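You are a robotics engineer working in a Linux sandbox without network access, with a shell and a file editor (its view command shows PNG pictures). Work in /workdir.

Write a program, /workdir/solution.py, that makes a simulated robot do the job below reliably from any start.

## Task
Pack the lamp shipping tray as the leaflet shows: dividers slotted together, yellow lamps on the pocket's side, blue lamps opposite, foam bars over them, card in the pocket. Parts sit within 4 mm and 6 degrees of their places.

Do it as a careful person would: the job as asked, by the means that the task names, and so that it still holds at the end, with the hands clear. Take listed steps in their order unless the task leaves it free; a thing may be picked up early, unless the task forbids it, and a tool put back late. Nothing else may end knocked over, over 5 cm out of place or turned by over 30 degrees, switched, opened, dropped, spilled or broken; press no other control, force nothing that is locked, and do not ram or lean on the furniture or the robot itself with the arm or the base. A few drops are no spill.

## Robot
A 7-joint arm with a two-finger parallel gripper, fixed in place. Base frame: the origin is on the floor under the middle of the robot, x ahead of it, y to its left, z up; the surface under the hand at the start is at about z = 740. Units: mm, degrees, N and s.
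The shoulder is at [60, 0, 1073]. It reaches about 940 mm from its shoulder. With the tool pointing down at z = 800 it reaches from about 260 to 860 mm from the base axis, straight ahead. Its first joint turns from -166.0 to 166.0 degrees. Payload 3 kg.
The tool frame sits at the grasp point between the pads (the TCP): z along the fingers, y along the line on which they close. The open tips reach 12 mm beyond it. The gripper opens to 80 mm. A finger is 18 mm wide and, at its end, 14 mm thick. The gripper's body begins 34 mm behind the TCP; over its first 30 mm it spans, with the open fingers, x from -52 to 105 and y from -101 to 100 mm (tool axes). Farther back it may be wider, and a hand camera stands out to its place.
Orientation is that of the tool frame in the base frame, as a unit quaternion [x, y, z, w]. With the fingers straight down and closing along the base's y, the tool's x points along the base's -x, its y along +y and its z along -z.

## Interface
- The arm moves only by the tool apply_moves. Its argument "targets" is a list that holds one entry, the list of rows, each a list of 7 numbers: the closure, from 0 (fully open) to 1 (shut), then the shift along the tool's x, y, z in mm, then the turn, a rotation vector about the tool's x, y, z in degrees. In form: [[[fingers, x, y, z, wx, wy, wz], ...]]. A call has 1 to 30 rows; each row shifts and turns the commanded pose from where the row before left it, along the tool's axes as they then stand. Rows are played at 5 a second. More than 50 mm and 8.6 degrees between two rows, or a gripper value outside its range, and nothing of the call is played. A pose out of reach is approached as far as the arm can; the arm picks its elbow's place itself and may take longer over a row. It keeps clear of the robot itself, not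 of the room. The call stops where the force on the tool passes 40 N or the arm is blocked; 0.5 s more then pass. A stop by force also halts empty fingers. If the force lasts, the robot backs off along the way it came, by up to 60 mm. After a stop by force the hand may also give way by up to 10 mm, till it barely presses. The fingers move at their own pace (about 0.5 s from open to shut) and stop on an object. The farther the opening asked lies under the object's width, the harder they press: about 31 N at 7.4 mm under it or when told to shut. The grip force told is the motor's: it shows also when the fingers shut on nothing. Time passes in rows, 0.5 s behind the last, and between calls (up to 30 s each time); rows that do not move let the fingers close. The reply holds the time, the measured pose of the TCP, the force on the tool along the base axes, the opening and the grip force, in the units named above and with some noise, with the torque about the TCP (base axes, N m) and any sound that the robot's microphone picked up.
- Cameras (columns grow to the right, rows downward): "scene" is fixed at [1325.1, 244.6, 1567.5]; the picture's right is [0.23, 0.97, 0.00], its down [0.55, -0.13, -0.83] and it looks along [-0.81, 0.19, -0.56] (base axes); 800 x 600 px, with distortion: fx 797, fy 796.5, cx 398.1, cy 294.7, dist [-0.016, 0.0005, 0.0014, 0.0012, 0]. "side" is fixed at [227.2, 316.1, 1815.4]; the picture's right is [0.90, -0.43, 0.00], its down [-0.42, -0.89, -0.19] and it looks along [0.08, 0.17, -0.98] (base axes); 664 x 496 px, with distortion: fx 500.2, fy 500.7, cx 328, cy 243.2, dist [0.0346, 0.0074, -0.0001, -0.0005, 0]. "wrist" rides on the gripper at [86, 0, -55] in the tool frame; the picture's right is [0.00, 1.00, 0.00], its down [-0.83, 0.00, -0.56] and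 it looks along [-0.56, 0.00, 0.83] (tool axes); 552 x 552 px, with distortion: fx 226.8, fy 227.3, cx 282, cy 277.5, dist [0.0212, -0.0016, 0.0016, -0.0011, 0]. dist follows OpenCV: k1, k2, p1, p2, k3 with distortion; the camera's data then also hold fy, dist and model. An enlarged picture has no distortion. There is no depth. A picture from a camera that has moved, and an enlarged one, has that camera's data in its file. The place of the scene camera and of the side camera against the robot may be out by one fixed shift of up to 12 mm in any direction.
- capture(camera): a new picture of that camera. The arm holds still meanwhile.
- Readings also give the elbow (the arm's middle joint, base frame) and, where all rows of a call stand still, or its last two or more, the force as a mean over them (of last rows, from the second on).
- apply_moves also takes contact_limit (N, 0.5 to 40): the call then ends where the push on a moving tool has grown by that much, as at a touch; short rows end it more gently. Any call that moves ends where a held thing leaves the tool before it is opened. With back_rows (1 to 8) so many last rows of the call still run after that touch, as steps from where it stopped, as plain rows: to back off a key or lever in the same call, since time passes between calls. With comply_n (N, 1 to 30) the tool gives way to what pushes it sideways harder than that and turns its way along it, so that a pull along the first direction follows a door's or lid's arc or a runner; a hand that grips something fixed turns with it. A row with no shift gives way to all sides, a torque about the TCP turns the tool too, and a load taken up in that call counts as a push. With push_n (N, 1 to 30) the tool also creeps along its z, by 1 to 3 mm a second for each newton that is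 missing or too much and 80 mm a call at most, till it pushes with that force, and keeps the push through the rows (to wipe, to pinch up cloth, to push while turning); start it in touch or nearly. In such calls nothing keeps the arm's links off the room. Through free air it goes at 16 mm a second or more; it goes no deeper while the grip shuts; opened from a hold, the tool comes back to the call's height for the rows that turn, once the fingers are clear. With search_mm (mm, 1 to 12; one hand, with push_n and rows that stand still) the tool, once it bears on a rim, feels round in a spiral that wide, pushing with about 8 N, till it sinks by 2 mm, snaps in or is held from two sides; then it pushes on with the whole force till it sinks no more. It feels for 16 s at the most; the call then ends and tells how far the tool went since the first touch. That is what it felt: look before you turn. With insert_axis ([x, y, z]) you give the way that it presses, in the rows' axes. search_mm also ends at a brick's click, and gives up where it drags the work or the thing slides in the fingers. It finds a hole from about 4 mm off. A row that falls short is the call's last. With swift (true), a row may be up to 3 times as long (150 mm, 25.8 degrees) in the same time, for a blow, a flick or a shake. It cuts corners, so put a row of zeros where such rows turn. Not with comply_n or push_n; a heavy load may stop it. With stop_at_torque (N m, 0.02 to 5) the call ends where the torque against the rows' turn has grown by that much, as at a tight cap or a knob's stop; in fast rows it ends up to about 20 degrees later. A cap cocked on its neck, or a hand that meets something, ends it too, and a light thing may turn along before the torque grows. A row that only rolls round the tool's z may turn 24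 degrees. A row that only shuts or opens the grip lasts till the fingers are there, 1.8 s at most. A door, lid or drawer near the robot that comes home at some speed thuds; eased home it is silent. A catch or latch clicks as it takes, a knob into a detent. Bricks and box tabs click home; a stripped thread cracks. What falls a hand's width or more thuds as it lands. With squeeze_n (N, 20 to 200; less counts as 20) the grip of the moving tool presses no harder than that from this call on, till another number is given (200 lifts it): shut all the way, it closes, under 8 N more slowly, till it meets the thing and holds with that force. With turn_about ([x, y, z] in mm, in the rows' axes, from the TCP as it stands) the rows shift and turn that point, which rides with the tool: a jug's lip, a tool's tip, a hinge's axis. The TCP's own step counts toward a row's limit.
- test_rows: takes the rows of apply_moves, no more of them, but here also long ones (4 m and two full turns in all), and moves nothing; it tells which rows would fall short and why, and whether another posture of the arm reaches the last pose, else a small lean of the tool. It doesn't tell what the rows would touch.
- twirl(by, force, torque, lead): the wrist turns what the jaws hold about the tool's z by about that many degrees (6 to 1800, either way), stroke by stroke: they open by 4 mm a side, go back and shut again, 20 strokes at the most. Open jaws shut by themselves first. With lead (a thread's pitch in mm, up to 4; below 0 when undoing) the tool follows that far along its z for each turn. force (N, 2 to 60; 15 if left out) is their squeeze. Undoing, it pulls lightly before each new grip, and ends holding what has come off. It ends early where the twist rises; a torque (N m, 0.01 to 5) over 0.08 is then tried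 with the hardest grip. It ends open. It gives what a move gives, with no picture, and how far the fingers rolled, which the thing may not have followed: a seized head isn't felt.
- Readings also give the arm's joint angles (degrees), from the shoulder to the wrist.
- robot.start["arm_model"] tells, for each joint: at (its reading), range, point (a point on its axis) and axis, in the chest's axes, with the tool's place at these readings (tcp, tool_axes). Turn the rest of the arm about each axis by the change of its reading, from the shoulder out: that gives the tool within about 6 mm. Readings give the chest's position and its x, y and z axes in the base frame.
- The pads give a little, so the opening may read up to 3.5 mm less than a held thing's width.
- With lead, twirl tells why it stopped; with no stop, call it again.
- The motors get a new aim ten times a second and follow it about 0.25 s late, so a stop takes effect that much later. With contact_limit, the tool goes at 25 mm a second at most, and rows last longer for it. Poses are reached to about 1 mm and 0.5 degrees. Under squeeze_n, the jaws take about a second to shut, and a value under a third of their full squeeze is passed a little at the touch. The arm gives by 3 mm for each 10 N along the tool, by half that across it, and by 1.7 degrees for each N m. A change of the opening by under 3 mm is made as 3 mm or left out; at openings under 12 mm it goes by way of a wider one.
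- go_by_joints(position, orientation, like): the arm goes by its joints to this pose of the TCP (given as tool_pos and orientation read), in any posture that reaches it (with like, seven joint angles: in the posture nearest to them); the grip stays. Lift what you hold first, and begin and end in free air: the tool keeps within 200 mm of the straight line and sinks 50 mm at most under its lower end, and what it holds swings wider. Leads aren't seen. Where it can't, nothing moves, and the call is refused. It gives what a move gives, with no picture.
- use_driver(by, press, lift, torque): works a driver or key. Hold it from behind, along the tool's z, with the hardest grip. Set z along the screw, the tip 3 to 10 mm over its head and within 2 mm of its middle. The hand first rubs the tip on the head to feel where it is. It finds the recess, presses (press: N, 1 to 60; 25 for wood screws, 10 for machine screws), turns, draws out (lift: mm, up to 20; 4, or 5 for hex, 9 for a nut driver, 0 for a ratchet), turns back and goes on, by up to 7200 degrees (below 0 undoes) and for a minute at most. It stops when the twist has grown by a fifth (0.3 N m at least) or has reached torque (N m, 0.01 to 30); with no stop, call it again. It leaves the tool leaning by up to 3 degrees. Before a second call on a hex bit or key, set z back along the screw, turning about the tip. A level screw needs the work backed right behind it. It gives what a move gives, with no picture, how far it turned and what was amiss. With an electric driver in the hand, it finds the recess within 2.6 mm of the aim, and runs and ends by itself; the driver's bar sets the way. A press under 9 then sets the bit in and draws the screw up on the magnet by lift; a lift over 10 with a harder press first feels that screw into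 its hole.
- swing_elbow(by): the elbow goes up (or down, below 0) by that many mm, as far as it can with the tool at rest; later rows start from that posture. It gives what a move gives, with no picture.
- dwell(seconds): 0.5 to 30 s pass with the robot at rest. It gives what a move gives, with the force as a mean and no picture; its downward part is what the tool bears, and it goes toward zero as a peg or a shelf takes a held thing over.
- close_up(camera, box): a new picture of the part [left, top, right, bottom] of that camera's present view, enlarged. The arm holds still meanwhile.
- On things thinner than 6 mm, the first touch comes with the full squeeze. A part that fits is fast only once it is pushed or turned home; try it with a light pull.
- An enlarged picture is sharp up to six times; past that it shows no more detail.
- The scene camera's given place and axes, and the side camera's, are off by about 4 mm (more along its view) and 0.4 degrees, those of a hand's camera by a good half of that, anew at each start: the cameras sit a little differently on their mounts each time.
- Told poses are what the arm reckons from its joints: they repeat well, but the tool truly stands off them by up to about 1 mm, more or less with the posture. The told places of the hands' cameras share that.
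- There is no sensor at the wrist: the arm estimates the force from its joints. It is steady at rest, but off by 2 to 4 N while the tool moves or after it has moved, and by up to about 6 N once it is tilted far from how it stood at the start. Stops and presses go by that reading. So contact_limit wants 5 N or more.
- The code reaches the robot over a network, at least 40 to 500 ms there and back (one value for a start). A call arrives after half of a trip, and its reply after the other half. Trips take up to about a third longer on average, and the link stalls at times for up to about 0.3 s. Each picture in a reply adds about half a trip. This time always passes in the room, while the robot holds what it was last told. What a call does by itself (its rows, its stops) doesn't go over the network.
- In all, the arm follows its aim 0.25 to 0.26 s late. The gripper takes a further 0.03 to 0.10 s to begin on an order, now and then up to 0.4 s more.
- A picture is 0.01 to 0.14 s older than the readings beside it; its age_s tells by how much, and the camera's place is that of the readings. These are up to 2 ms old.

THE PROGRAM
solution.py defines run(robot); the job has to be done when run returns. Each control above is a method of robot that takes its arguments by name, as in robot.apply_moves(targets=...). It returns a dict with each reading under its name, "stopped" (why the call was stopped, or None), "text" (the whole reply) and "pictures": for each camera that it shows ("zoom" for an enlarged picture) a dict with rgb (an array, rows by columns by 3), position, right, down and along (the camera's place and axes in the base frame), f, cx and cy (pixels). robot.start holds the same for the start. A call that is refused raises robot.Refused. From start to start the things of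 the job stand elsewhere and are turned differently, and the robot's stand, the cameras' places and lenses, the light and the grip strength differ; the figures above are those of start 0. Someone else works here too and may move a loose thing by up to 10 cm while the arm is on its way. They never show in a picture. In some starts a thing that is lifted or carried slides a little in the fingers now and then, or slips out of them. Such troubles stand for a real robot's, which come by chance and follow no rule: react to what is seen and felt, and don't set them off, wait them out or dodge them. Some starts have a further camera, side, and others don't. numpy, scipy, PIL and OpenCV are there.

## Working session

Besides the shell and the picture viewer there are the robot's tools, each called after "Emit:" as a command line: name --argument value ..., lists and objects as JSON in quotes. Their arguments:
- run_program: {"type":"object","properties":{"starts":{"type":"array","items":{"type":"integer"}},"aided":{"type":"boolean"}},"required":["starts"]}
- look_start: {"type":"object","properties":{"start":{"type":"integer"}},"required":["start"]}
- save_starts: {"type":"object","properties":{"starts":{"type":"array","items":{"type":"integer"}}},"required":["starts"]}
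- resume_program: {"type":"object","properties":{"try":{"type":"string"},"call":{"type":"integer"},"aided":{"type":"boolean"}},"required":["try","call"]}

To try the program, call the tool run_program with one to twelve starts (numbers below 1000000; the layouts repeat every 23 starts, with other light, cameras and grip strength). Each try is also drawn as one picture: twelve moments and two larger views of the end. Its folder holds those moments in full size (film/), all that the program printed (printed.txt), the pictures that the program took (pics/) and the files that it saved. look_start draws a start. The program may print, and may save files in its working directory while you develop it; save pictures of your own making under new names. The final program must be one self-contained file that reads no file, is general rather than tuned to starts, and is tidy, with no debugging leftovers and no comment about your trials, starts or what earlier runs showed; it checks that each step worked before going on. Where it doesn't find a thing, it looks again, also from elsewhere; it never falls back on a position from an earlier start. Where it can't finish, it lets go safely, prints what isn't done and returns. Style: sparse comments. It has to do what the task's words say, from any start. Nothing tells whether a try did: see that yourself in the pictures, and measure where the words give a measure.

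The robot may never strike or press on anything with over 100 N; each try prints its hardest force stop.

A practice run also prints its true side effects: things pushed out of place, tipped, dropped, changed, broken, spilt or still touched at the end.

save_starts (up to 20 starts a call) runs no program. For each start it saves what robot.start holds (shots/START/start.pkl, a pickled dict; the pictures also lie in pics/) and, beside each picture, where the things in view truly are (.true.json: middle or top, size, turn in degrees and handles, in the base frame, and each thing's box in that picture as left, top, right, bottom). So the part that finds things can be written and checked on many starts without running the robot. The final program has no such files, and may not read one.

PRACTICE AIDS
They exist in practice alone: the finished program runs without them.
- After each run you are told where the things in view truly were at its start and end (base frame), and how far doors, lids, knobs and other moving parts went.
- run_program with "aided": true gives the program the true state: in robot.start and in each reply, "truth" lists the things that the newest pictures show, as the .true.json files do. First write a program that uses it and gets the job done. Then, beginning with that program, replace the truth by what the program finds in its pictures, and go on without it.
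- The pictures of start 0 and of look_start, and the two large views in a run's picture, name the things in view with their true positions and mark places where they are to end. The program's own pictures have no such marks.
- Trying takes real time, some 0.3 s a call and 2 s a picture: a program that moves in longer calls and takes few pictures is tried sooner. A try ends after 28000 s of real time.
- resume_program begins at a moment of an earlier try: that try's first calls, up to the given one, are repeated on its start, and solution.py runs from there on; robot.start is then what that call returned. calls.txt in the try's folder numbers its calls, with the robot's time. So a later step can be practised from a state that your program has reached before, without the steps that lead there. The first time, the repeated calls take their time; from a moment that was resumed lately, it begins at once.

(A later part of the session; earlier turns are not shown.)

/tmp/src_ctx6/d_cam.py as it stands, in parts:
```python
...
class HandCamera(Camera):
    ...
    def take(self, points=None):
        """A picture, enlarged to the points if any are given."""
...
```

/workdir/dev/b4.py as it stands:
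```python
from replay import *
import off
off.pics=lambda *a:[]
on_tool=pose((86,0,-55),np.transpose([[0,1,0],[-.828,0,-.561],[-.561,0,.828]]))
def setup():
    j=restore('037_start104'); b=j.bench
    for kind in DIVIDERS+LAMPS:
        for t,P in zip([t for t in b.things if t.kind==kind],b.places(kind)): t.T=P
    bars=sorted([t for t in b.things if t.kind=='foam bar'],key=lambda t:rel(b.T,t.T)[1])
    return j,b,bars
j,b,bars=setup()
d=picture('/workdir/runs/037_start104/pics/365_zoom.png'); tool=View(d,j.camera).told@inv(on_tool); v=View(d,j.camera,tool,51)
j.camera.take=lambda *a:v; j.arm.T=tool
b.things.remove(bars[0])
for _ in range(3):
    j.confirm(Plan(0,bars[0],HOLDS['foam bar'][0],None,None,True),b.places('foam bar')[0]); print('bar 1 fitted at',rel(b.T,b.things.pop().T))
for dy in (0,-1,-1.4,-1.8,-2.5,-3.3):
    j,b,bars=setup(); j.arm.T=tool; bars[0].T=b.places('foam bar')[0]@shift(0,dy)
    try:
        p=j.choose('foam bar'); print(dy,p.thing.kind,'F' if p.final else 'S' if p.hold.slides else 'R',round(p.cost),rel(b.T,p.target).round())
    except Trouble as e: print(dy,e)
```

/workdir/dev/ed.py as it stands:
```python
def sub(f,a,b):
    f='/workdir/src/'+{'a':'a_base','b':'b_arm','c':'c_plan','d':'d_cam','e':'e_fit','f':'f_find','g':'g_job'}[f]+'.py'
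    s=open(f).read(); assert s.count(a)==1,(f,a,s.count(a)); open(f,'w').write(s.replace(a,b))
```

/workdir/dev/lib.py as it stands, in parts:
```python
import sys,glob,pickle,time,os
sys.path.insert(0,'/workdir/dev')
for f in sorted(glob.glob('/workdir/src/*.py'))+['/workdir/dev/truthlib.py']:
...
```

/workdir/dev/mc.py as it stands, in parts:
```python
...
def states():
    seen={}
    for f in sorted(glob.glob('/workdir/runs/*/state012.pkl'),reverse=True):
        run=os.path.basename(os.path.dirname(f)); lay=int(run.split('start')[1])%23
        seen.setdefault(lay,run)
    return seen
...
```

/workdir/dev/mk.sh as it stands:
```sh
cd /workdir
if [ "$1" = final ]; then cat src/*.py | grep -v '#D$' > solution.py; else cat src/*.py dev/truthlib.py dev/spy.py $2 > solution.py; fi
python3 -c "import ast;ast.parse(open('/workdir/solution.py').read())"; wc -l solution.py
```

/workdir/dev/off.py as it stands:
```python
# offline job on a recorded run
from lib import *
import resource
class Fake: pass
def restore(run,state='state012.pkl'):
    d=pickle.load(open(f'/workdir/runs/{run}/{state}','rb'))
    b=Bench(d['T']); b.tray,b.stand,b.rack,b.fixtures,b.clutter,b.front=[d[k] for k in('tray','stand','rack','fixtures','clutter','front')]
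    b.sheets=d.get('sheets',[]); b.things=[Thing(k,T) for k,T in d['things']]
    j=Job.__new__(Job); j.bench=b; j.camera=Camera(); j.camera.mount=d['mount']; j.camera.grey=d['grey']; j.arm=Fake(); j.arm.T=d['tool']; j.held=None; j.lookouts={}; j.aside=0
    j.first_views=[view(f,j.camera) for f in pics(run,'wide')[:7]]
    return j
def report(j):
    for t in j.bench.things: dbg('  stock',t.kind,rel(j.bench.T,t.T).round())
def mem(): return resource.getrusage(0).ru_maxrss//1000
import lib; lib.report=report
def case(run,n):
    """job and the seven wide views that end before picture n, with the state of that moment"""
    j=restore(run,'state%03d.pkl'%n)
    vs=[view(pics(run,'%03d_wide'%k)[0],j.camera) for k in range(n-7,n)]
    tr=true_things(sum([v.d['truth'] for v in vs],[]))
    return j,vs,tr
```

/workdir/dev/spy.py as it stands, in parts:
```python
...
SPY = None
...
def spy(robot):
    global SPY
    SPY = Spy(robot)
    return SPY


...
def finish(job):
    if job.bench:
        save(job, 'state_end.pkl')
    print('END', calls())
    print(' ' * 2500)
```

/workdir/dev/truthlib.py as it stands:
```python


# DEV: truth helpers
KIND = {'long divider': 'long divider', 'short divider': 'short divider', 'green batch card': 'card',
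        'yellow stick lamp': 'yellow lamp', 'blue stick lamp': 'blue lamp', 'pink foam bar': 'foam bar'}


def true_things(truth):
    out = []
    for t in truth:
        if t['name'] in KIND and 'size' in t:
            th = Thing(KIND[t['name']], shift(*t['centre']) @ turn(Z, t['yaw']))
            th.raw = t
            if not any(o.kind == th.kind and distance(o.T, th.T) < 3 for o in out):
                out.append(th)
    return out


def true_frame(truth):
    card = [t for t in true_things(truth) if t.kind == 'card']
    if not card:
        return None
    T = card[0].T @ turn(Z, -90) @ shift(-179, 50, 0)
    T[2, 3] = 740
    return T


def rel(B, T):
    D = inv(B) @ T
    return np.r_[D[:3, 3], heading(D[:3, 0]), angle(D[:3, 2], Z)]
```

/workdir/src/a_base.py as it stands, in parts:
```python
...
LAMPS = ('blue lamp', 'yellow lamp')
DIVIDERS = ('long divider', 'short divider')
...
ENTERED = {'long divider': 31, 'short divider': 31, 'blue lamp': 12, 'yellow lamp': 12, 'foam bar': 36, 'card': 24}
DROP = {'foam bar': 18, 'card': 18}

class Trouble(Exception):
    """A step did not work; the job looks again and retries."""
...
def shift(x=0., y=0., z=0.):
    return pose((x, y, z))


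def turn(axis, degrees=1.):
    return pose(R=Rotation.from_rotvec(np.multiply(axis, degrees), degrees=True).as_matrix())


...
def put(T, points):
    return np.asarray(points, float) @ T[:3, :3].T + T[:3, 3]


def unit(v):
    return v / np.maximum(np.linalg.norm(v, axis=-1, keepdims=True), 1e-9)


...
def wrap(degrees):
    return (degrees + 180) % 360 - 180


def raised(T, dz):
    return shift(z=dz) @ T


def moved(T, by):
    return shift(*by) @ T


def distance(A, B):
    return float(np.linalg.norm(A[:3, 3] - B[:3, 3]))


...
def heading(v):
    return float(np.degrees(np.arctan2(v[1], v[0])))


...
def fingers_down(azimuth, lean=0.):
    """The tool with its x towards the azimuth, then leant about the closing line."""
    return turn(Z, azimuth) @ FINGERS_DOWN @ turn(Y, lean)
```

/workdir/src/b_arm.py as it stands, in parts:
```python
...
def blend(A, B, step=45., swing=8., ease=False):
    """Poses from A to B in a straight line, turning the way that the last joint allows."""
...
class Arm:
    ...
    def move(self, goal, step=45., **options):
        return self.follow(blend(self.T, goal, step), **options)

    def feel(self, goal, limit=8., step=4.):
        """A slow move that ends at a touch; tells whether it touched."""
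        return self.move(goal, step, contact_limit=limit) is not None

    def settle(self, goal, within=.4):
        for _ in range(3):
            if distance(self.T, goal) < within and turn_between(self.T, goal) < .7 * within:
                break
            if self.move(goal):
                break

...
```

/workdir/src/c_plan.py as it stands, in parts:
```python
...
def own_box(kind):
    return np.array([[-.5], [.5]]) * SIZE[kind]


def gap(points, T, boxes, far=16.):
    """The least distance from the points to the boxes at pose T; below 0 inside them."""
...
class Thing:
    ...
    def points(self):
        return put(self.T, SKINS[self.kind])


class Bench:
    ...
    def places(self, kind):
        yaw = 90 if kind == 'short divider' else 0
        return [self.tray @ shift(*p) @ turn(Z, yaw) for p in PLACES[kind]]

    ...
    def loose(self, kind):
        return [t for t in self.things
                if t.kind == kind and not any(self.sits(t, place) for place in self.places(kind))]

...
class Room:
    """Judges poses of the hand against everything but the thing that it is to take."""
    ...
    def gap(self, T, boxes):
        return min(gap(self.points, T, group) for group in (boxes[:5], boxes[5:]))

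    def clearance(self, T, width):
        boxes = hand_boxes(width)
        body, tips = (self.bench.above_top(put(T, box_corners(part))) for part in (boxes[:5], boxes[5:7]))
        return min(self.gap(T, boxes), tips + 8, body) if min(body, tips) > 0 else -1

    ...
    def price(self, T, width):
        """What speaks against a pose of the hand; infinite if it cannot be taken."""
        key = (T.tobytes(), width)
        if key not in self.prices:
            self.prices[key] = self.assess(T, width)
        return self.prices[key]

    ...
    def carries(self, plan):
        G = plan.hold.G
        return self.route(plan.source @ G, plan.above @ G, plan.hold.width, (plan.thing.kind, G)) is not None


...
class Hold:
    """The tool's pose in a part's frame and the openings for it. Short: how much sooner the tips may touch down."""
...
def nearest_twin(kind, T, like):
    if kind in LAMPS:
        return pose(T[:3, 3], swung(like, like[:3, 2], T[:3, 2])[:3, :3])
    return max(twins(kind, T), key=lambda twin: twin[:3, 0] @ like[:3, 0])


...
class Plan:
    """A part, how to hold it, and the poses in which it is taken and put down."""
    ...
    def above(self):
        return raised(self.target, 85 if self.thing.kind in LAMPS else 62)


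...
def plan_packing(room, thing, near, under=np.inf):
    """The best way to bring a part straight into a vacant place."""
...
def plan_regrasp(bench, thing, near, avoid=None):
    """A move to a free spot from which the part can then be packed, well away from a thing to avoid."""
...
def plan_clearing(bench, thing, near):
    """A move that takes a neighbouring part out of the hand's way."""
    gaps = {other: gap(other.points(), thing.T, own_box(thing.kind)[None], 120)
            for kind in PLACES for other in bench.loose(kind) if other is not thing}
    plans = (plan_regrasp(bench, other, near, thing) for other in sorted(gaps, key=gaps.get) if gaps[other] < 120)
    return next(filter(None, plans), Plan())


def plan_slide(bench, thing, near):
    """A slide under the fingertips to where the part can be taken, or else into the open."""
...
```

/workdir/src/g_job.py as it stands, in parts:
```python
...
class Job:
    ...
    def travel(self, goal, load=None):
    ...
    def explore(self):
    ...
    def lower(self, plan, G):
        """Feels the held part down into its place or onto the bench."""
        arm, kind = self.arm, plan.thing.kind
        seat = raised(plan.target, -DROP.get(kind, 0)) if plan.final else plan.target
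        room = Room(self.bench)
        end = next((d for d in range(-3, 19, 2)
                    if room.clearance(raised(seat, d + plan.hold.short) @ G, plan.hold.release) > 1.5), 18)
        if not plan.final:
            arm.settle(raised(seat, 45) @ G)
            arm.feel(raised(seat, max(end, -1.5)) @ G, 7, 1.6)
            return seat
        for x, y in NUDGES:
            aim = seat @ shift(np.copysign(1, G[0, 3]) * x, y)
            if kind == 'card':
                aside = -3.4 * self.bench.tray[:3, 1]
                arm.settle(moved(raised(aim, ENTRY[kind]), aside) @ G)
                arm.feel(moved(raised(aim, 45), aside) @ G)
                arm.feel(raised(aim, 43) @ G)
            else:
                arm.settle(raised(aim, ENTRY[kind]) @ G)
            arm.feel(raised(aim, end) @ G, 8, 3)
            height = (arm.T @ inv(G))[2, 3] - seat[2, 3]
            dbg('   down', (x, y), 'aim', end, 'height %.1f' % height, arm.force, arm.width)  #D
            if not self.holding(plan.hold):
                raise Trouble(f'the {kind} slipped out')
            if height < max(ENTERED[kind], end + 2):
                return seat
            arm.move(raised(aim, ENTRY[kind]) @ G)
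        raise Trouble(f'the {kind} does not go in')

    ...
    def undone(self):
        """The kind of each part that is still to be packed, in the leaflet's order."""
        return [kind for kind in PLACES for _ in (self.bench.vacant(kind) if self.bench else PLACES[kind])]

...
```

```bash
sort -n /tmp/b5_?.txt
```

```text
0 l:F41 s:F44 s:F44 s:F54 b:F38 b:F38 b:F38 b:F49 y:F38 y:F38 y:F38 y:F61 f:F41 f:R45F35 c:F88 30s
1 l:R157F96 s:F43 s:F42 s:F66 b:F38 b:F38 b:F62 b:F71 y:F40 y:F38 y:F38 y:F39 f:F49 f:R131F51 c:F46 32s
2 l:F5 s:F41 s:F32 s:F68 b:F38 b:F38 b:F41 b:F61 y:F39 y:F38 y:F39 y:F38 f:F21 f:R114F66 c:F50 28s
3 l:R133F76 s:F43 s:F40 s:F54 b:F38 b:F38 b:F39 b:F38 y:F38 y:F43 y:F66 y:F93 f:F7 f:F53 c:FAIL STUCK 33s
4 l:F12 s:F44 s:F34 s:F53 b:F38 b:F45 b:F45 b:R150F40 y:F38 y:F38 y:F55 y:F85 f:F14 f:R34F20 c:F36 29s
5 l:F26 s:F44 s:F34 s:F68 b:F38 b:F38 b:F44 b:R98F39 y:F38 y:F38 y:F38 y:F77 f:F23 f:R95F55 c:R178F95NOWAY 35s
6 l:F57 s:F45 s:F45 s:F54 b:F38 b:F48 b:F61 b:F70 y:F38 y:F38 y:F38 y:F65 f:F6 f:R69F35 c:F30 34s
7 l:F32 s:F42 s:F43 s:F53 b:F38 b:F38 b:F38 b:F101 y:F38 y:F38 y:F47 y:F70 f:F16 f:R48F30 c:F37 21s
8 l:F24 s:F45 s:F43 s:F54 b:F38 b:F38 b:F38 b:F99 y:F38 y:F38 y:F46 y:FAIL STUCK 19s
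9 l:F7 s:F43 s:F43 s:F54 b:F38 b:F38 b:F40 b:F40 y:F41 y:F54 y:F54 y:F57 f:F31 f:R33F20 c:F53 27s
10 l:F24 s:F43 s:F35 s:F54 b:F38 b:F38 b:F43 b:F54 y:F37 y:F38 y:F52 y:F64 f:F45 f:R37F22 c:FAIL STUCK 33s
11 l:F24 s:F43 s:F43 s:F56 b:F38 b:F38 b:F51 b:F92 y:F39 y:F38 y:F38 y:F74 f:F6 f:R57F16 c:F62 23s
12 l:F24 s:F41 s:F41 s:F68 b:F38 b:F38 b:F38 b:F46 y:F38 y:F45 y:F47 y:F52 f:F33 f:R147F58 c:F45 30s
13 l:R132F94 s:F42 s:F43 s:F67 b:F37 b:F38 b:F59 b:F73 y:F38 y:F48 y:F56 y:F51 f:F53 f:R158F59 c:F68 38s
14 l:F24 s:F42 s:F40 s:F53 b:F38 b:F38 b:F38 b:F38 y:F38 y:F43 y:F50 y:F56 f:F40 f:R61F45 c:F51 31s
15 l:F18 s:F42 s:F33 s:F68 b:F38 b:F38 b:F38 b:F72 y:F38 y:F38 y:F38 y:F48 f:F67 f:R98F52 c:F47 27s
16 l:F27 s:F42 s:F41 s:F67 b:F38 b:F48 b:F61 b:F66 y:F37 y:F37 y:F44 y:F45 f:F59 f:R143F57 c:F37 34s
17 l:F5 s:F42 s:F40 s:F52 b:F38 b:F38 b:F39 b:F47 y:F38 y:F45 y:F46 y:F86 f:F21 f:R78F40 c:F32 26s
18 l:F5 s:F42 s:F41 s:F56 b:F38 b:F38 b:F46 b:F51 y:F38 y:F38 y:F38 y:F90 f:F26 f:R88F40 c:F62 24s
19 l:F24 s:F41 s:F40 s:F55 b:F38 b:F38 b:F51 b:F59 y:F38 y:F40 y:F42 y:R93F39 f:F36 f:R89F40 c:F31 30s
20 l:F5 s:F42 s:F41 s:F54 b:F38 b:F38 b:F54 b:R101F39 y:F38 y:F38 y:F38 y:F77 f:F13 f:R66F18 c:FAIL STUCK 38s
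21 l:F28 s:F42 s:F42 s:F60 b:F38 b:F38 b:F42 b:R106F39 y:F35 y:F38 y:F43 y:F46 f:F25 f:R55F18 c:F62 34s
22 l:F28 s:F42 s:F43 s:F54 b:F38 b:F38 b:F38 b:F38 y:F38 y:F38 y:F49 y:F59 f:F19 f:R76F21 c:F57 30s
23 l:F41 s:F43 s:F38 s:F54 b:F38 b:F38 b:F38 b:F48 y:F38 y:F38 y:F38 y:F66 f:F41 f:R44F33 c:F42 31s
24 l:R157F96 s:F45 s:F44 s:F66 b:F38 b:F38 b:F65 b:F77 y:F38 y:F38 y:F38 y:F38 f:F46 f:R131F51 c:F53 31s
25 l:F5 s:F41 s:F32 s:F68 b:F38 b:F38 b:F42 b:F60 y:F38 y:F38 y:F38 y:F38 f:F21 f:R99F51 c:F42 28s
26 l:R133F76 s:F43 s:F40 s:F54 b:F38 b:F38 b:F38 b:F38 y:F38 y:F43 y:F60 y:F107 f:F13 f:F36 c:F33 26s
27 l:F12 s:F42 s:F41 s:F53 b:F38 b:F43 b:F48 b:R150F40 y:F38 y:F38 y:F61 y:F96 f:F14 f:R32F18 c:FAIL STUCK 36s
28 l:F26 s:F44 s:F35 s:F68 b:F38 b:F38 b:F44 b:R98F39 y:F38 y:F38 y:F38 y:F77 f:F21 f:R92F52 c:F44 33s
29 l:F57 s:F44 s:F44 s:F54 b:F38 b:F51 b:F62 b:F70 y:F38 y:F38 y:F38 y:F61 f:F6 f:R59F26 c:F40 34s
30 l:F32 s:F43 s:F44 s:F53 b:F38 b:F38 b:F39 b:F92 y:F38 y:F38 y:F45 y:F75 f:F16 f:R38F20 c:F50 21s
31 l:F24 s:F41 s:F41 s:F54 b:F38 b:F38 b:F38 b:F95 y:F38 y:F38 y:F52 y:FAIL STUCK 19s
32 l:F7 s:F41 s:F40 s:F54 b:F38 b:F38 b:F40 b:F39 y:F43 y:F51 y:F52 y:F54 f:F31 f:R37F23 c:F47 28s
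33 l:F24 s:F45 s:F36 s:F54 b:F38 b:F38 b:F44 b:F49 y:F38 y:F38 y:F53 y:F71 f:F44 f:R43F29 c:FAIL STUCK 35s
34 l:F24 s:F44 s:F44 s:F56 b:F38 b:F38 b:F48 b:F88 y:F40 y:F38 y:F38 y:F74 f:F9 f:R56F15 c:FAIL STUCK 30s
35 l:F24 s:F41 s:F41 s:F68 b:F38 b:F38 b:F38 b:F47 y:F38 y:F44 y:F46 y:F59 f:F33 f:R132F42 c:F78 30s
36 l:R132F94 s:F42 s:F41 s:F67 b:F38 b:F38 b:F57 b:F66 y:F40 y:F48 y:F61 y:F50 f:F53 f:R145F45 c:F79 41s
37 l:F24 s:F44 s:F42 s:F53 b:F38 b:F38 b:F38 b:F38 y:F38 y:F43 y:F46 y:F53 f:F40 f:R60F53 c:FAIL STUCK 39s
```

```bash
cd /workdir && kill -- -$(cat /tmp/bash_jobs.1000/0ac8a829ec6a/pid) 2>/dev/null; grep -E 'stock yellow|missing' runs/034_start77/printed.txt | head -20; grep -E 'yellow lamp (packs|STAGE)' runs/034_start77/printed.txt | cut -c1-200; cat dev/only1.py | head -40
```

```text
  stock yellow lamp [  53. -128.   57.   45.    0.] 
  stock yellow lamp [-318. -120.   57.   45.    0.] 
  stock yellow lamp [-135.  129.   57.   45.    0.] 
  missing {'yellow lamp': 1} front -275.0 [call 45 p12 t61 real 120 cpu 56 379MB]
  stock yellow lamp [  53. -128.   57.   45.    0.] 
  stock yellow lamp [-318. -120.   57.   45.    0.] 
  stock yellow lamp [-135.  129.   57.   45.    0.] 
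  missing {'yellow lamp': 1} front -275.0 [call 95 p22 t142 real 156 cpu 66 456MB]
  missing {'yellow lamp': 1} front -275.0 [call 358 p69 t578 real 342 cpu 110 456MB]
  missing {'yellow lamp': 1} front -275.0 [call 403 p79 t640 real 369 cpu 121 531MB]
  missing {'yellow lamp': 1} front -275.0 [call 436 p86 t686 real 400 cpu 140 531MB]
  missing {'yellow lamp': 1} front -275.0 [call 483 p96 t753 real 428 cpu 150 574MB]
  missing {'yellow lamp': 1} front -275.0 [call 519 p103 t802 real 458 cpu 168 574MB]
  missing {'yellow lamp': 1} front -275.0 [call 567 p113 t868 real 484 cpu 178 574MB]
  missing {'yellow lamp': 1} front -275.0 [call 601 p120 t914 real 515 cpu 197 574MB]
  missing {'yellow lamp': 1} front -275.0 [call 650 p130 t981 real 540 cpu 206 574MB]
  missing {'yellow lamp': 1} front -275.0 [call 684 p137 t1028 real 569 cpu 223 574MB]
  missing {'yellow lamp': 1} front -275.0 [call 730 p147 t1090 real 593 cpu 232 577MB]
  missing {'yellow lamp': 1} front -275.0 [call 760 p154 t1133 real 621 cpu 249 577MB]
  missing {'yellow lamp': 1} front -275.0 [call 808 p164 t1197 real 645 cpu 259 577MB]
yellow lamp packs cost 38 G [ 0.  0. 38.] [-0.  0.  0.] from [  53. -128.   57.  -30.    0.] to [-81. -33.  63. -30.   0.] [call 266 p50 t438 real 273 cpu 86 456MB]
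yellow lamp packs cost 38 G [ 0.  0. 38.] [-0.  0.  0.] from [-318. -120.   57.  -30.    0.] to [-27. -33.  63. -30.   0.] [call 284 p54 t471 real 287 cpu 89 456MB]
yellow lamp packs cost 46 G [ 0.  0. 38.] [ -0. -12.   0.] from [-135.  129.   57.   60.    0.] to [ 81. -33.  63.  30.   0.] [call 305 p58 t506 real 299 cpu 91 456MB]
yellow lamp STAGE cost 93 G [ 0.  0. 32.] [ -0. -55.   0.] from [-219.  111.   32.  -90.   65.] to [-340.   50.   57.  180.    0.] [call 966 p198 t1418 real 759 cpu 317 577MB]
yellow lamp packs cost 39 G [ 0.  0. 38.] [-0.  0.  0.] from [-340.   51.   57. -135.    0.] to [  27.  -33.   63. -135.    0.] [call 989 p202 t1473 real 776 cpu 318 577MB]


_undone = Job.undone
Job.undone = lambda self: [k for k in _undone(self) if k in ('long divider',)]
```

```bash
cd /workdir && python3 - <<'E'
import sys
sys.path.insert(0,'/workdir/dev')
from ed import sub
sub('a', "DROP = {'foam bar': 18, 'card': 18}", "DROP = {'foam bar': 20, 'card': 20}")
sub('g', """        end = next((d for d in range(-3, 19, 2)
                    if room.clearance(raised(seat, d + plan.hold.short) @ G, plan.hold.release) > 1.5), 18)
""", """        end = next((d for d in range(-3, 20, 2)
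                    if room.clearance(raised(seat, d + plan.hold.short) @ G, plan.hold.release) > 1.5), 20)
""")
sub('c', """    \"\"\"A move that takes a neighbouring part out of the hand's way.\"\"\"
    gaps = {other: gap(other.points(), thing.T, own_box(thing.kind)[None], 120)
            for kind in PLACES for other in bench.loose(kind) if other is not thing}
    plans = (plan_regrasp(bench, other, near, thing) for other in sorted(gaps, key=gaps.get) if gaps[other] < 120)
    return next(filter(None, plans), Plan())
""", """    \"\"\"A move that takes a neighbouring part out of the hand's way, where that helps or nothing else can.\"\"\"
    gaps = {other: gap(other.points(), thing.T, own_box(thing.kind)[None], 120)
            for kind in PLACES for other in bench.loose(kind) if other is not thing}
    neighbours = [other for other in sorted(gaps, key=gaps.get) if gaps[other] < 120]
    cleared = copy.copy(bench)
    cleared.things = [t for t in bench.things if t not in neighbours]
    if neighbours and (plan_packing(Room(cleared, thing), thing, near) or plan_regrasp(cleared, thing, near)
                       or not plan_slide(bench, thing, near)):
        return next(filter(None, (plan_regrasp(bench, other, near, thing) for other in neighbours)), Plan())
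    return Plan()
""")
E
cat > dev/sl1.py <<'E'


# DEV: only slides the bar that is nearest to the tray
D = dict(n=0)
TRIES_PER_PART = 4
Job.undone = lambda self: ['foam bar']


def choose(self, kind):
    b = self.bench
    bars = sorted(b.loose('foam bar'), key=lambda t: distance(t.T, b.tray))
    b.things = [t for t in b.things]
    for t in bars[::-1][:1] if D['n'] == 0 else []:
        pass
    D['n'] += 1
    for t in bars:
        plan = plan_slide(b, t, self.arm.T)
        if plan:
            return plan
    raise Trouble('no slide')


Job.choose = choose
_follow = Arm.follow


def follow(self, poses, **options):
    r = _follow(self, poses, **options)
    if 'push_n' in options:
        print('   slide reply:', SPY.last['text'][:600].replace('\n', ' | '))
    return r


Arm.follow = follow
E
sh dev/mk.sh dev dev/sl1.py; cd dev; python3 b4.py
```

```text
2115 solution.py
bar 1 fitted at [-1.16 31.12 93.   -0.3   0.  ]
bar 1 fitted at [-1.15 31.13 93.   -0.3   0.  ]
bar 1 fitted at [-1.15 31.12 93.   -0.31  0.  ]
0 foam bar R 130 [ -80. -220.    9.    0.    0.]
-1 foam bar R 132 [ -80. -220.    9.    0.    0.]
-1.4 foam bar R 133 [ -80. -220.    9.    0.    0.]
-1.8 foam bar R 133 [ -80. -220.    9.    0.    0.]
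-2.5 foam bar R 134 [ -80. -220.    9.    0.    0.]
-3.3 foam bar R 134 [ -80. -220.    9.    0.    0.]
```

Emit:
run_program --starts '[104,93,80]' --aided true

```text
start 104: the program ran to its end; ended at 275 s after 144 calls; force stops 0; side effects: none; picture: runs/039_start104/film.png
truly, at the start (base frame, mm): long divider middle [620.0, 238.0, 765.0], turned 52.0 degrees; short divider middle [496.0, 310.0, 771.0], turned 45.0 degrees; short divider middle [520.0, 286.0, 771.0], turned 45.0 degrees; short divider middle [543.0, 263.0, 771.0], turned 45.0 degrees; green batch card middle [473.0, 333.0, 783.0], turned 45.0 degrees; yellow stick lamp middle [103.0, 474.0, 797.0], turned -145.0 degrees; yellow stick lamp middle [208.0, 801.0, 797.0], turned 76.0 degrees; yellow stick lamp middle [278.0, 815.0, 797.0], turned 92.0 degrees; yellow stick lamp middle [68.0, 700.0, 797.0], turned -161.0 degrees; pink foam bar middle [244.0, 329.0, 749.0], turned -49.0 degrees; blue stick lamp middle [14.0, 482.0, 797.0], turned 95.0 degrees; blue stick lamp middle [39.0, 643.0, 797.0], turned 151.0 degrees; blue stick lamp middle [179.0, 671.0, 805.0], turned -45.0 degrees; blue stick lamp middle [163.0, 762.0, 797.0], turned -153.0 degrees; pink foam bar middle [289.0, 402.0, 749.0], turned -45.0 degrees; yellow lead middle [2.0, 731.0, 743.0]
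truly, at the end (base frame, mm): long divider middle [620.0, 238.0, 765.0], turned 52.0 degrees; short divider middle [496.0, 310.0, 771.0], turned 45.0 degrees; short divider middle [520.0, 286.0, 771.0], turned 45.0 degrees; short divider middle [543.0, 263.0, 771.0], turned 45.0 degrees; green batch card middle [473.0, 333.0, 783.0], turned 45.0 degrees; yellow stick lamp middle [103.0, 474.0, 797.0], turned -145.0 degrees; yellow stick lamp middle [208.0, 801.0, 797.0], turned 76.0 degrees; yellow stick lamp middle [278.0, 815.0, 797.0], turned 92.0 degrees; yellow stick lamp middle [68.0, 700.0, 797.0], turned -161.0 degrees; pink foam bar middle [244.0, 329.0, 749.0], turned -49.0 degrees; blue stick lamp middle [14.0, 482.0, 797.0], turned 95.0 degrees; blue stick lamp middle [39.0, 643.0, 797.0], turned 151.0 degrees; blue stick lamp middle [179.0, 671.0, 805.0], turned -45.0 degrees; blue stick lamp middle [163.0, 762.0, 797.0], turned -153.0 degrees; pink foam bar middle [289.0, 402.0, 749.0], turned -45.0 degrees

start 93: the program ran to its end; ended at 308 s after 167 calls; force stops 1, the hardest at 40 N; side effects: none; picture: runs/039_start93/film.png
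truly, at the start (base frame, mm): long divider middle [676.0, 139.0, 742.0], turned 48.0 degrees; short divider middle [567.0, 239.0, 771.0], turned 45.0 degrees; short divider middle [590.0, 216.0, 771.0], turned 45.0 degrees; short divider middle [614.0, 192.0, 771.0], turned 45.0 degrees; green batch card middle [544.0, 262.0, 783.0], turned 45.0 degrees; yellow stick lamp middle [55.0, 514.0, 797.0], turned 37.0 degrees; yellow stick lamp middle [254.0, 701.0, 797.0], turned -21.0 degrees; yellow stick lamp middle [426.0, 641.0, 797.0], turned 53.0 degrees; yellow stick lamp middle [137.0, 603.0, 797.0], turned -20.0 degrees; pink foam bar middle [304.0, 278.0, 749.0], turned -37.0 degrees; blue stick lamp middle [479.0, 730.0, 797.0], turned -118.0 degrees; blue stick lamp middle [179.0, 380.0, 797.0], turned 91.0 degrees; blue stick lamp middle [250.0, 600.0, 805.0], turned -45.0 degrees; blue stick lamp middle [205.0, 668.0, 797.0], turned 107.0 degrees; pink foam bar middle [360.0, 332.0, 749.0], turned -45.0 degrees; yellow lead middle [73.0, 660.0, 743.0]
truly, at the end (base frame, mm): long divider middle [676.0, 139.0, 742.0], turned 48.0 degrees; short divider middle [567.0, 239.0, 771.0], turned 45.0 degrees; short divider middle [590.0, 216.0, 771.0], turned 45.0 degrees; short divider middle [614.0, 192.0, 771.0], turned 45.0 degrees; green batch card middle [544.0, 262.0, 783.0], turned 45.0 degrees; yellow stick lamp middle [55.0, 514.0, 797.0], turned 37.0 degrees; yellow stick lamp middle [254.0, 701.0, 797.0], turned -21.0 degrees; yellow stick lamp middle [426.0, 641.0, 797.0], turned 53.0 degrees; yellow stick lamp middle [137.0, 603.0, 797.0], turned -20.0 degrees; pink foam bar middle [308.0, 277.0, 749.0], turned -37.0 degrees; blue stick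 lamp middle [479.0, 730.0, 797.0], turned -118.0 degrees; blue stick lamp middle [179.0, 380.0, 797.0], turned 91.0 degrees; blue stick lamp middle [250.0, 600.0, 805.0], turned -45.0 degrees; blue stick lamp middle [205.0, 668.0, 797.0], turned 107.0 degrees; pink foam bar middle [360.0, 332.0, 749.0], turned -45.0 degrees; light switch rocker middle [908.0, 555.0, 1193.0], turned to 7.0 degrees (shut -7.0, open 7.0)
truly, parts that move: light switch rocker turns from -7 (shut) to 7 (open) degrees: 7 at the start, 7 to 7 on the way, 7 at the end

start 80: the program ran to its end; ended at 280 s after 144 calls; force stops 0; side effects: none; picture: runs/039_start80/film.png
truly, at the start (base frame, mm): long divider middle [744.0, -322.0, 765.0], turned 8.0 degrees; short divider middle [720.0, -182.0, 771.0], turned 0.0 degrees; short divider middle [720.0, -215.0, 771.0], turned 0.0 degrees; short divider middle [720.0, -248.0, 771.0], turned 0.0 degrees; green batch card middle [720.0, -149.0, 783.0], turned 0.0 degrees; yellow stick lamp middle [586.0, 174.0, 797.0], turned 145.0 degrees; yellow stick lamp middle [650.0, 178.0, 797.0], turned 27.0 degrees; yellow stick lamp middle [895.0, 178.0, 797.0], turned 124.0 degrees; yellow stick lamp middle [702.0, 394.0, 797.0], turned -62.0 degrees; pink foam bar middle [557.0, 24.0, 749.0], turned -99.0 degrees; blue stick lamp middle [554.0, 345.0, 797.0], turned -13.0 degrees; blue stick lamp middle [626.0, 382.0, 797.0], turned 117.0 degrees; blue stick lamp middle [870.0, 362.0, 797.0], turned -176.0 degrees; blue stick lamp middle [792.0, 361.0, 797.0], turned -90.0 degrees; pink foam bar middle [639.0, 30.0, 749.0], turned -90.0 degrees; yellow lead middle [668.0, 465.0, 743.0]
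truly, at the end (base frame, mm): long divider middle [744.0, -322.0, 765.0], turned 8.0 degrees; short divider middle [720.0, -182.0, 771.0], turned 0.0 degrees; short divider middle [720.0, -215.0, 771.0], turned 0.0 degrees; short divider middle [720.0, -248.0, 771.0], turned 0.0 degrees; green batch card middle [720.0, -149.0, 783.0], turned 0.0 degrees; yellow stick lamp middle [586.0, 174.0, 797.0], turned 145.0 degrees; yellow stick lamp middle [650.0, 178.0, 797.0], turned 27.0 degrees; yellow stick lamp middle [895.0, 178.0, 797.0], turned 124.0 degrees; yellow stick lamp middle [702.0, 394.0, 797.0], turned -62.0 degrees; pink foam bar middle [557.0, 24.0, 749.0], turned -99.0 degrees; blue stick lamp middle [554.0, 345.0, 797.0], turned -13.0 degrees; blue stick lamp middle [626.0, 382.0, 797.0], turned 117.0 degrees; blue stick lamp middle [870.0, 362.0, 797.0], turned -176.0 degrees; blue stick lamp middle [792.0, 361.0, 797.0], turned -90.0 degrees; pink foam bar middle [639.0, 30.0, 749.0], turned -90.0 degrees; lamp shipping tray middle [766.0, 30.0, 775.0], turned -90.0 degrees
```

```bash
cd /workdir && for s in 104 93 80; do echo == $s; grep -v -E '^      |stock|leaflet|^ *$' runs/039_start$s/printed.txt | cut -c1-520; done
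```

```text
== 104
calibrated 5 [0.4 0.8 0.  0.  0. ] [ 1.7 -0.8  0.2 -0.1  0.1 -0. ] 0.3097426907508694
stand [245. -50.   0.  -0.   0.] e0.49 c0.48
rack [-235.  -50.    0.   -0.    0.] e0.62 c0.23
  missing {} front -274.0 [call 43 p12 t56 real 84 cpu 47 350MB]
Looking again: no slide
[call 43 p12 t56 real 86 cpu 48 350MB]
  missing {} front -274.0 [call 77 p19 t119 real 145 cpu 80 456MB]
Looking again: no slide
[call 77 p19 t119 real 146 cpu 80 456MB]
  missing {} front -274.0 [call 107 p26 t179 real 236 cpu 142 594MB]
Looking again: no slide
[call 107 p26 t179 real 237 cpu 143 594MB]
  missing {} front -274.0 [call 142 p33 t242 real 286 cpu 173 594MB]
Looking again: no slide
[call 142 p33 t242 real 287 cpu 174 594MB]
Not packed: 1 x foam bar
END [call 144 p33 t275 real 291 cpu 174 594MB]
== 93
calibrated 5 [-0.8  0.3  0.  -0.   0. ] [-2.2  0.5  1.9 -0.1 -0.1 -0.1] 0.23315735580047983
stand [246. -50.   0.  -0.   0.] e0.54 c0.38
rack [-235.  -50.    0.    0.    0.] e0.72 c0.28
  missing {} front -274.5 [call 42 p12 t56 real 89 cpu 50 380MB]
Looking again: no slide
[call 42 p12 t56 real 90 cpu 51 380MB]
  missing {} front -274.5 [call 77 p19 t121 real 153 cpu 86 473MB]
Looking again: no slide
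[call 77 p19 t121 real 153 cpu 86 473MB]
  missing {} front -274.5 [call 114 p26 t187 real 216 cpu 120 535MB]
foam bar STAGE SLIDE cost 64 G [54. 12. 21.] [ -0.   0. -90.] from [  -1. -209.    9.    8.    0.] to [ 129. -209.    9.    8.    0.] [call 114 p26 t187 real 218 cpu 121 535MB]
   look e0.77 c0.80 shift [-0.5  0.2  0. ] err[-0.6  0.2  0. ] tilt 0/0
   look e0.72 c0.66 shift [-0.   0.1  0. ] err[-0.7  0.3  0. ] tilt 0/0
   stop@126: stopped in row 3: the force on the tool passed its limit at 40 N (the  [-0.9  0.   3.2]
   slide reply: time_s: 234.8 | tool_pos: [360.6, 251.1, 768.8] | orientation: [-0.446, 0.895, 0.001, 0.0] | wrist_force: [-0.9, 0.0, 3.2] | moment: [0.12, -0.05, -0.04] | grip_width: 0.0 | grip_force: 0.0 | joint angles: [58.6, 19.2, -12.2, 153.7, 29.5, 8.4, -35.1] | elbow: [169.0, 145.0, 1345.0] | joints allow a turn about the tool's z of: [180.0, -240.0] | chest position: [-0.2, -0.3, 1073.0] | chest axes: [[1.0, 0.0, 0.0001], [0.0, 1.0, 0.0001], [-0.0001, -0.0001, 1.0]] | stops so far: 1, the hardest at 40 N | 
   slid stopped in row 3: the force on the tool passed its limit at 40 N (the readings are from after the stop); the commanded pose is now the measured one rise -2.0 [-0.9  0.   3.2] [  57.9 -187.7   28.8  -82.   179.9]
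Looking again: the foam bar does not slide
[call 127 p28 t236 real 228 cpu 123 535MB]
  missing {} front -274.5 [call 165 p35 t274 real 276 cpu 155 571MB]
Looking again: no slide
[call 165 p35 t274 real 277 cpu 156 571MB]
Not packed: 1 x foam bar
END [call 167 p35 t308 real 281 cpu 156 571MB]
== 80
calibrated 5 [0.6 0.7 0.  0.  0. ] [ 0.  -1.2  3.8 -0.1  0.1 -0.1] 0.2459402800009992
stand [245. -50.   0.  -0.   0.] e0.50 c0.44
rack [-235.  -50.    0.    0.    0.] e0.74 c0.32
  missing {} front -274.5 [call 42 p12 t56 real 88 cpu 50 377MB]
Looking again: no slide
[call 42 p12 t56 real 89 cpu 51 377MB]
  missing {} front -274.5 [call 74 p19 t119 real 150 cpu 86 462MB]
Looking again: no slide
[call 74 p19 t119 real 151 cpu 86 462MB]
  missing {} front -274.5 [call 108 p26 t183 real 213 cpu 120 530MB]
Looking again: no slide
[call 108 p26 t183 real 215 cpu 121 530MB]
  missing {} front -274.5 [call 142 p33 t247 real 267 cpu 153 552MB]
Looking again: no slide
[call 142 p33 t247 real 268 cpu 154 552MB]
Not packed: 1 x foam bar
END [call 144 p33 t280 real 273 cpu 154 552MB]
```

```bash
cd /workdir && cat > dev/sl2.py <<'E'


# DEV: slide experiments on the front bar
def run(robot):
    robot = spy(robot)
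    job = Job(robot)
    job.explore()
    arm, b = job.arm, job.bench
    thing = min(b.loose('foam bar'), key=lambda t: rel(b.T, t.T)[1])
    sign = 1
    for lean, step, mode in ((0, 10, 'push'), (0, 3, 'push'), (0, 10, 'pos'), (0, 4, 'pos'), (14, 10, 'push'), (-14, 10, 'push'), (-14, 4, 'pos'), (0, 10, 'push')):
        true = min((t for t in true_things(SPY.truth) if t.kind == 'foam bar'), key=lambda t: distance(t.T, thing.T))
        thing.T = nearest_twin('foam bar', true.T, thing.T)
        T = thing.T
        az = min((heading(T[:3, 0]) + a for a in (90, 270)), key=lambda a: abs(wrap(a - heading(b.T[:3, 0]) - 270)))
        start = shift(*put(T, (0, 0, 9))) @ fingers_down(az, lean) @ shift(9 * np.sign(lean), 0, -12)
        if not np.isfinite(Room(b, thing).price(raised(start, 1), 0)):
            print('no pose', lean); continue
        arm.closure = 1.
        job.travel(raised(start, 60))
        arm.settle(raised(start, 10))
        arm.feel(raised(start, -3), 6, 2)
        rise = arm.T[2, 3] - start[2, 3]
        f0, j0 = arm.force, np.round(arm.joints)
        goal = moved(raised(start, rise), sign * 70 * b.T[:3, 0])
        if mode == 'push':
            r = arm.follow(blend(arm.T, goal, step, 5), push_n=8)
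        else:
            r = arm.follow(blend(arm.T, raised(goal, -.5), step, 5))
        print(lean, step, mode, 'rise %.1f' % rise, f0, j0, '->', (r or '')[:60], arm.force, np.round(arm.joints), 'left', rel(goal, arm.T)[:3])
        arm.move(raised(arm.T, 90))
        job.camera.take()
        true = min((t for t in true_things(SPY.truth) if t.kind == 'foam bar'), key=lambda t: distance(t.T, moved(thing.T, sign * 35 * b.T[:3, 0])))
        print('     bar went', rel(b.T, true.T)[:2] - rel(b.T, T)[:2], 'now', rel(b.T, true.T))
        thing.T = nearest_twin('foam bar', true.T, thing.T)
        sign = 1 if rel(b.T, thing.T)[0] < 30 else -1
    finish(job)
E
sh dev/mk.sh dev dev/sl2.py
```

```text
2118 solution.py
```

Emit:
run_program --starts '[93]' --aided true

```text
start 93: the program ran to its end; ended at 178 s after 105 calls; force stops 2, the hardest at 40 N; side effects: none; picture: runs/040_start93/film.png
truly, at the start (base frame, mm): long divider middle [676.0, 139.0, 742.0], turned 48.0 degrees; short divider middle [567.0, 239.0, 771.0], turned 45.0 degrees; short divider middle [590.0, 216.0, 771.0], turned 45.0 degrees; short divider middle [614.0, 192.0, 771.0], turned 45.0 degrees; green batch card middle [544.0, 262.0, 783.0], turned 45.0 degrees; yellow stick lamp middle [55.0, 514.0, 797.0], turned 37.0 degrees; yellow stick lamp middle [254.0, 701.0, 797.0], turned -21.0 degrees; yellow stick lamp middle [426.0, 641.0, 797.0], turned 53.0 degrees; yellow stick lamp middle [137.0, 603.0, 797.0], turned -20.0 degrees; pink foam bar middle [304.0, 278.0, 749.0], turned -37.0 degrees; blue stick lamp middle [479.0, 730.0, 797.0], turned -118.0 degrees; blue stick lamp middle [179.0, 380.0, 797.0], turned 91.0 degrees; blue stick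 lamp middle [250.0, 600.0, 805.0], turned -45.0 degrees; blue stick lamp middle [205.0, 668.0, 797.0], turned 107.0 degrees; pink foam bar middle [360.0, 332.0, 749.0], turned -45.0 degrees; yellow lead middle [73.0, 660.0, 743.0]
truly, at the end (base frame, mm): long divider middle [676.0, 139.0, 742.0], turned 48.0 degrees; short divider middle [567.0, 239.0, 771.0], turned 45.0 degrees; short divider middle [590.0, 216.0, 771.0], turned 45.0 degrees; short divider middle [614.0, 192.0, 771.0], turned 45.0 degrees; green batch card middle [544.0, 262.0, 783.0], turned 45.0 degrees; yellow stick lamp middle [55.0, 514.0, 797.0], turned 37.0 degrees; yellow stick lamp middle [254.0, 701.0, 797.0], turned -21.0 degrees; yellow stick lamp middle [426.0, 641.0, 797.0], turned 53.0 degrees; yellow stick lamp middle [137.0, 603.0, 797.0], turned -20.0 degrees; pink foam bar middle [314.0, 288.0, 749.0], turned -38.0 degrees; blue stick lamp middle [479.0, 730.0, 797.0], turned -118.0 degrees; blue stick lamp middle [179.0, 380.0, 797.0], turned 91.0 degrees; blue stick lamp middle [250.0, 600.0, 805.0], turned -45.0 degrees; blue stick lamp middle [205.0, 668.0, 797.0], turned 107.0 degrees; pink foam bar middle [360.0, 332.0, 749.0], turned -45.0 degrees; lamp shipping tray middle [450.0, 422.0, 775.0], turned -45.0 degrees
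```

```bash
cd /workdir && grep -v -E '^      |stock|leaflet|^ *$' runs/040_start93/printed.txt | cut -c1-260 | tail -22;  grep 'bar went' runs/040_start93/printed.txt | wc -l
```

```text
stand [246. -51.   0.  -0.   0.] e0.57 c0.37
rack [-235.  -50.    0.    0.    0.] e0.73 c0.28
  missing {} front -274.5 [call 43 p12 t56 real 61 cpu 46 378MB]
0 10 push rise -1.3 [-2.  -3.6  9.1] [ 56.  17.  -4. 158.  14.   5. -15.] ->  [0.2 0.  0.4] [ 44.  19.  -2. 158.  13.   4. -24.] left [-0.4  1.3  9.1]
     bar went [37.5  3.6] now [  36.1 -205.1    9.     8.     0. ]
0 3 push rise -1.5 [-0.8 -2.3  7.9] [ 48.  17.  -3. 158.  10.   5. -17.] ->  [ 1.7 -2.6  7.6] [ 60.  18.  -4. 157.  11.   4.  -7.] left [ 0.9 -0.4  3.5]
     bar went [-58.    2.8] now [ -21.8 -202.3    9.     8.     0. ]
   stop@64: stopped in row 2: the force on the tool passed its limit at 40 N (the  [-0.7 -0.7  1.1]
0 10 pos rise -1.1 [-0.4 -2.7  9.2] [ 59.  17.  -4. 157.  13.   6. -10.] -> stopped in row 2: the force on the tool passed its limit at  [-0.7 -0.7  1.1] [ 58.  17.  -4. 157.  13.   6. -11.] left [-8.9 66.3 -0.2]
     bar went [0.7 0.7] now [ -21.1 -201.6    9.     8.     0. ]
0 4 pos rise -1.6 [-1.3 -2.9  7.8] [ 59.  18.  -4. 157.  15.   6. -13.] ->  [ 0.  -1.4  0.4] [ 49.  18.  -5. 158.  14.   5. -22.] left [ 1.4 -1.3  1.8]
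     bar went [44.5  2.1] now [  23.4 -199.4    9.     8.     0. ]
14 10 push rise -0.2 [-2.6 -2.5  2. ] [ 58.  18. -11. 150.   4.  26. -10.] ->  [-1.6 -0.8  7.4] [ 52.  19. -15. 149.   2.  26. -18.] left [ 1.1 -0.2  4.4]
     bar went [39.6  2.8] now [  63.  -196.6    9.     8.     0. ]
   stop@87: stopped in row 7: the force on the tool passed its limit at 40 N (the  [-1.1 -0.7  1.6]
-14 10 push rise -0.1 [ 0.2 -0.6 -0.8] [  71.   22.  -19.  147.  108.    7. -106.] -> stopped in row 7: the force on the tool passed its limit at  [-1.1 -0.7  1.6] [  77.   24.  -15.  144.  116.    3. -104.] left [-1.2 -3.1  4.7]
     bar went [-36.8   1.4] now [  26.2 -195.2    9.     7.     0. ]
-14 4 pos rise -0.3 [-0.2 -0.2  0.2] [  7.  31.  47. 155.  61. -23. -67.] ->  [ 0.6 -0.8 -0.5] [ -1.  28.  43. 155.  55. -18. -71.] left [ 0.9 -1.1 -0.6]
     bar went [13.4  0.7] now [  39.7 -194.5    9.     7.     0. ]
0 10 push rise -1.5 [-1.1 -2.7  4.8] [ 25.  19.  11. 155. -29.   7.  12.] ->  [-0.8 -1.4  0. ] [ 37.  20.   9. 154. -29.   6.  23.] left [-1.   0.7  8.2]
     bar went [-41.  -0.] now [  -1.3 -194.5    9.     7.     0. ]
END [call 105 p20 t178 real 95 cpu 46 378MB]
8
```

```bash
cd /workdir && python3 - <<'E'
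import sys
sys.path.insert(0,'/workdir/dev')
from ed import sub
sub('g', "raised(plan.target @ G, rise), 10, 5), push_n=8)", "raised(plan.target @ G, rise), 4, 3), push_n=8)")
sub('c', """            found.append(Hold(grip @ fingers_down(90, lean), 20, 6, cost, False, shut=9))
""", """            found += [Hold(grip @ shift(y=y) @ fingers_down(90, lean), 20, 6, cost + 2 * abs(y), False, shut=9)
                      for y in ((0, 7, -7) if abs(lean) < 20 else (0,))]
""")
E
cd dev && cat > b6.py <<'E'
# bars and card, with the placed parts off by up to their tolerance and the loose bars shifted
from mc import *
import off
off.pics=lambda *a:[]
S=states(); part=int(sys.argv[1])
for seed in eval(sys.argv[2])[part::2]:
    rng=np.random.default_rng(seed); lay=seed%23
    j=restore(S[lay]); b=j.bench; b.front=-274.5; out=[]; t0=time.time()
    b.things=[t for t in b.things if t.kind in('foam bar','card')]
    for kind in DIVIDERS+LAMPS:
        b.things+=[Thing(kind,moved(P,b.T[:3,:2]@unit(rng.normal(0,1,2))*(3.3 if kind in LAMPS else 2))) for P in b.places(kind)]
    for t in b.things:
        if t.kind=='foam bar': t.T=moved(t.T,b.T[:3,:2]@rng.normal(0,2,2))@turn(Z,rng.normal(0,.5))
    while und:=j.undone():
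        kind=und[0]
        log=''
        for step in range(6):
            try: p=j.choose(kind)
            except Trouble as e: log+='FAIL'; p=None; break
            log+=('F' if p.final else 'S' if p.hold.slides else 'C' if p.thing.kind!=kind else 'R')+'%.0f'%p.cost+('y' if abs(p.hold.G[1,3])>1 else '')
            j.arm.T=p.above@p.hold.G
            if p.final:
                seat=raised(p.target,-DROP.get(kind,0))
                if not Room(b,p.thing).carries(p): log+='NOWAY'
                e=unit(rng.normal(0,1,2)+(0,-1))*3.3
                p.thing.T=moved(seat,b.T[:3,:2]@e)@turn(Z,rng.uniform(-1.5,1.5)); break
            p.thing.T=p.target
        out.append(kind[0]+':'+log)
        if p is None or not p.final: out.append('STUCK'); break
    print(seed,' '.join(out),'%.0fs'%(time.time()-t0),flush=True)
E
export OMP_NUM_THREADS=1 OPENBLAS_NUM_THREADS=1; (timeout 550 python3 b6.py 0 "range(138)" > /tmp/b6_0.txt 2>&1 & timeout 550 python3 b6.py 1 "range(138)" > /tmp/b6_1.txt 2>&1; wait); cat /tmp/b6_?.txt | wc -l; sort -n /tmp/b6_?.txt | grep -E 'STUCK|NOWAY|:.*[SC][0-9]|c:R|Error'; echo; sort -n /tmp/b6_?.txt | head -23 | tr '\n' '|'
```

```text
138

0 f:F42 f:R30F22 c:F56 2s|1 f:F57 f:R95F37 c:F51 2s|2 f:F26 f:R95F40 c:F68 2s|3 f:F13 f:F40 c:F65 0s|4 f:F32 f:R45F32 c:F63 2s|5 f:F24 f:R82F42 c:F88 2s|6 f:F6 f:R56yF22 c:F34 2s|7 f:F20 f:R39F22 c:F45 2s|8 f:F5 f:F47 c:F57 0s|9 f:F39 f:R35F27 c:F60 2s|10 f:F40 f:R31F24 c:F62 2s|11 f:F13 f:R58yF22 c:F70 2s|12 f:F36 f:R98F33 c:F75 2s|13 f:F62 f:R134yF54 c:F65 2s|14 f:F36 f:R37F30 c:F59 2s|15 f:F68 f:R106F59 c:F63 2s|16 f:F76 f:R114yF47 c:F65 2s|17 f:F37 f:R44F33 c:F82 2s|18 f:F24 f:R67yF27 c:F54 2s|19 f:F50 f:R63yF25 c:F74 2s|20 f:F18 f:R62yF14 c:F68 2s|21 f:F26 f:R59yF26 c:F56 2s|22 f:F22 f:R59yF16 c:F54 2s|
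```

```bash
cd /workdir && sh dev/mk.sh dev && cp -r src bak/src_ctx9b && python3 -c "print([(s,s%23) for s in (127,116,128,131)])"
```

```text
2082 solution.py
[(127, 12), (116, 1), (128, 13), (131, 16)]
```

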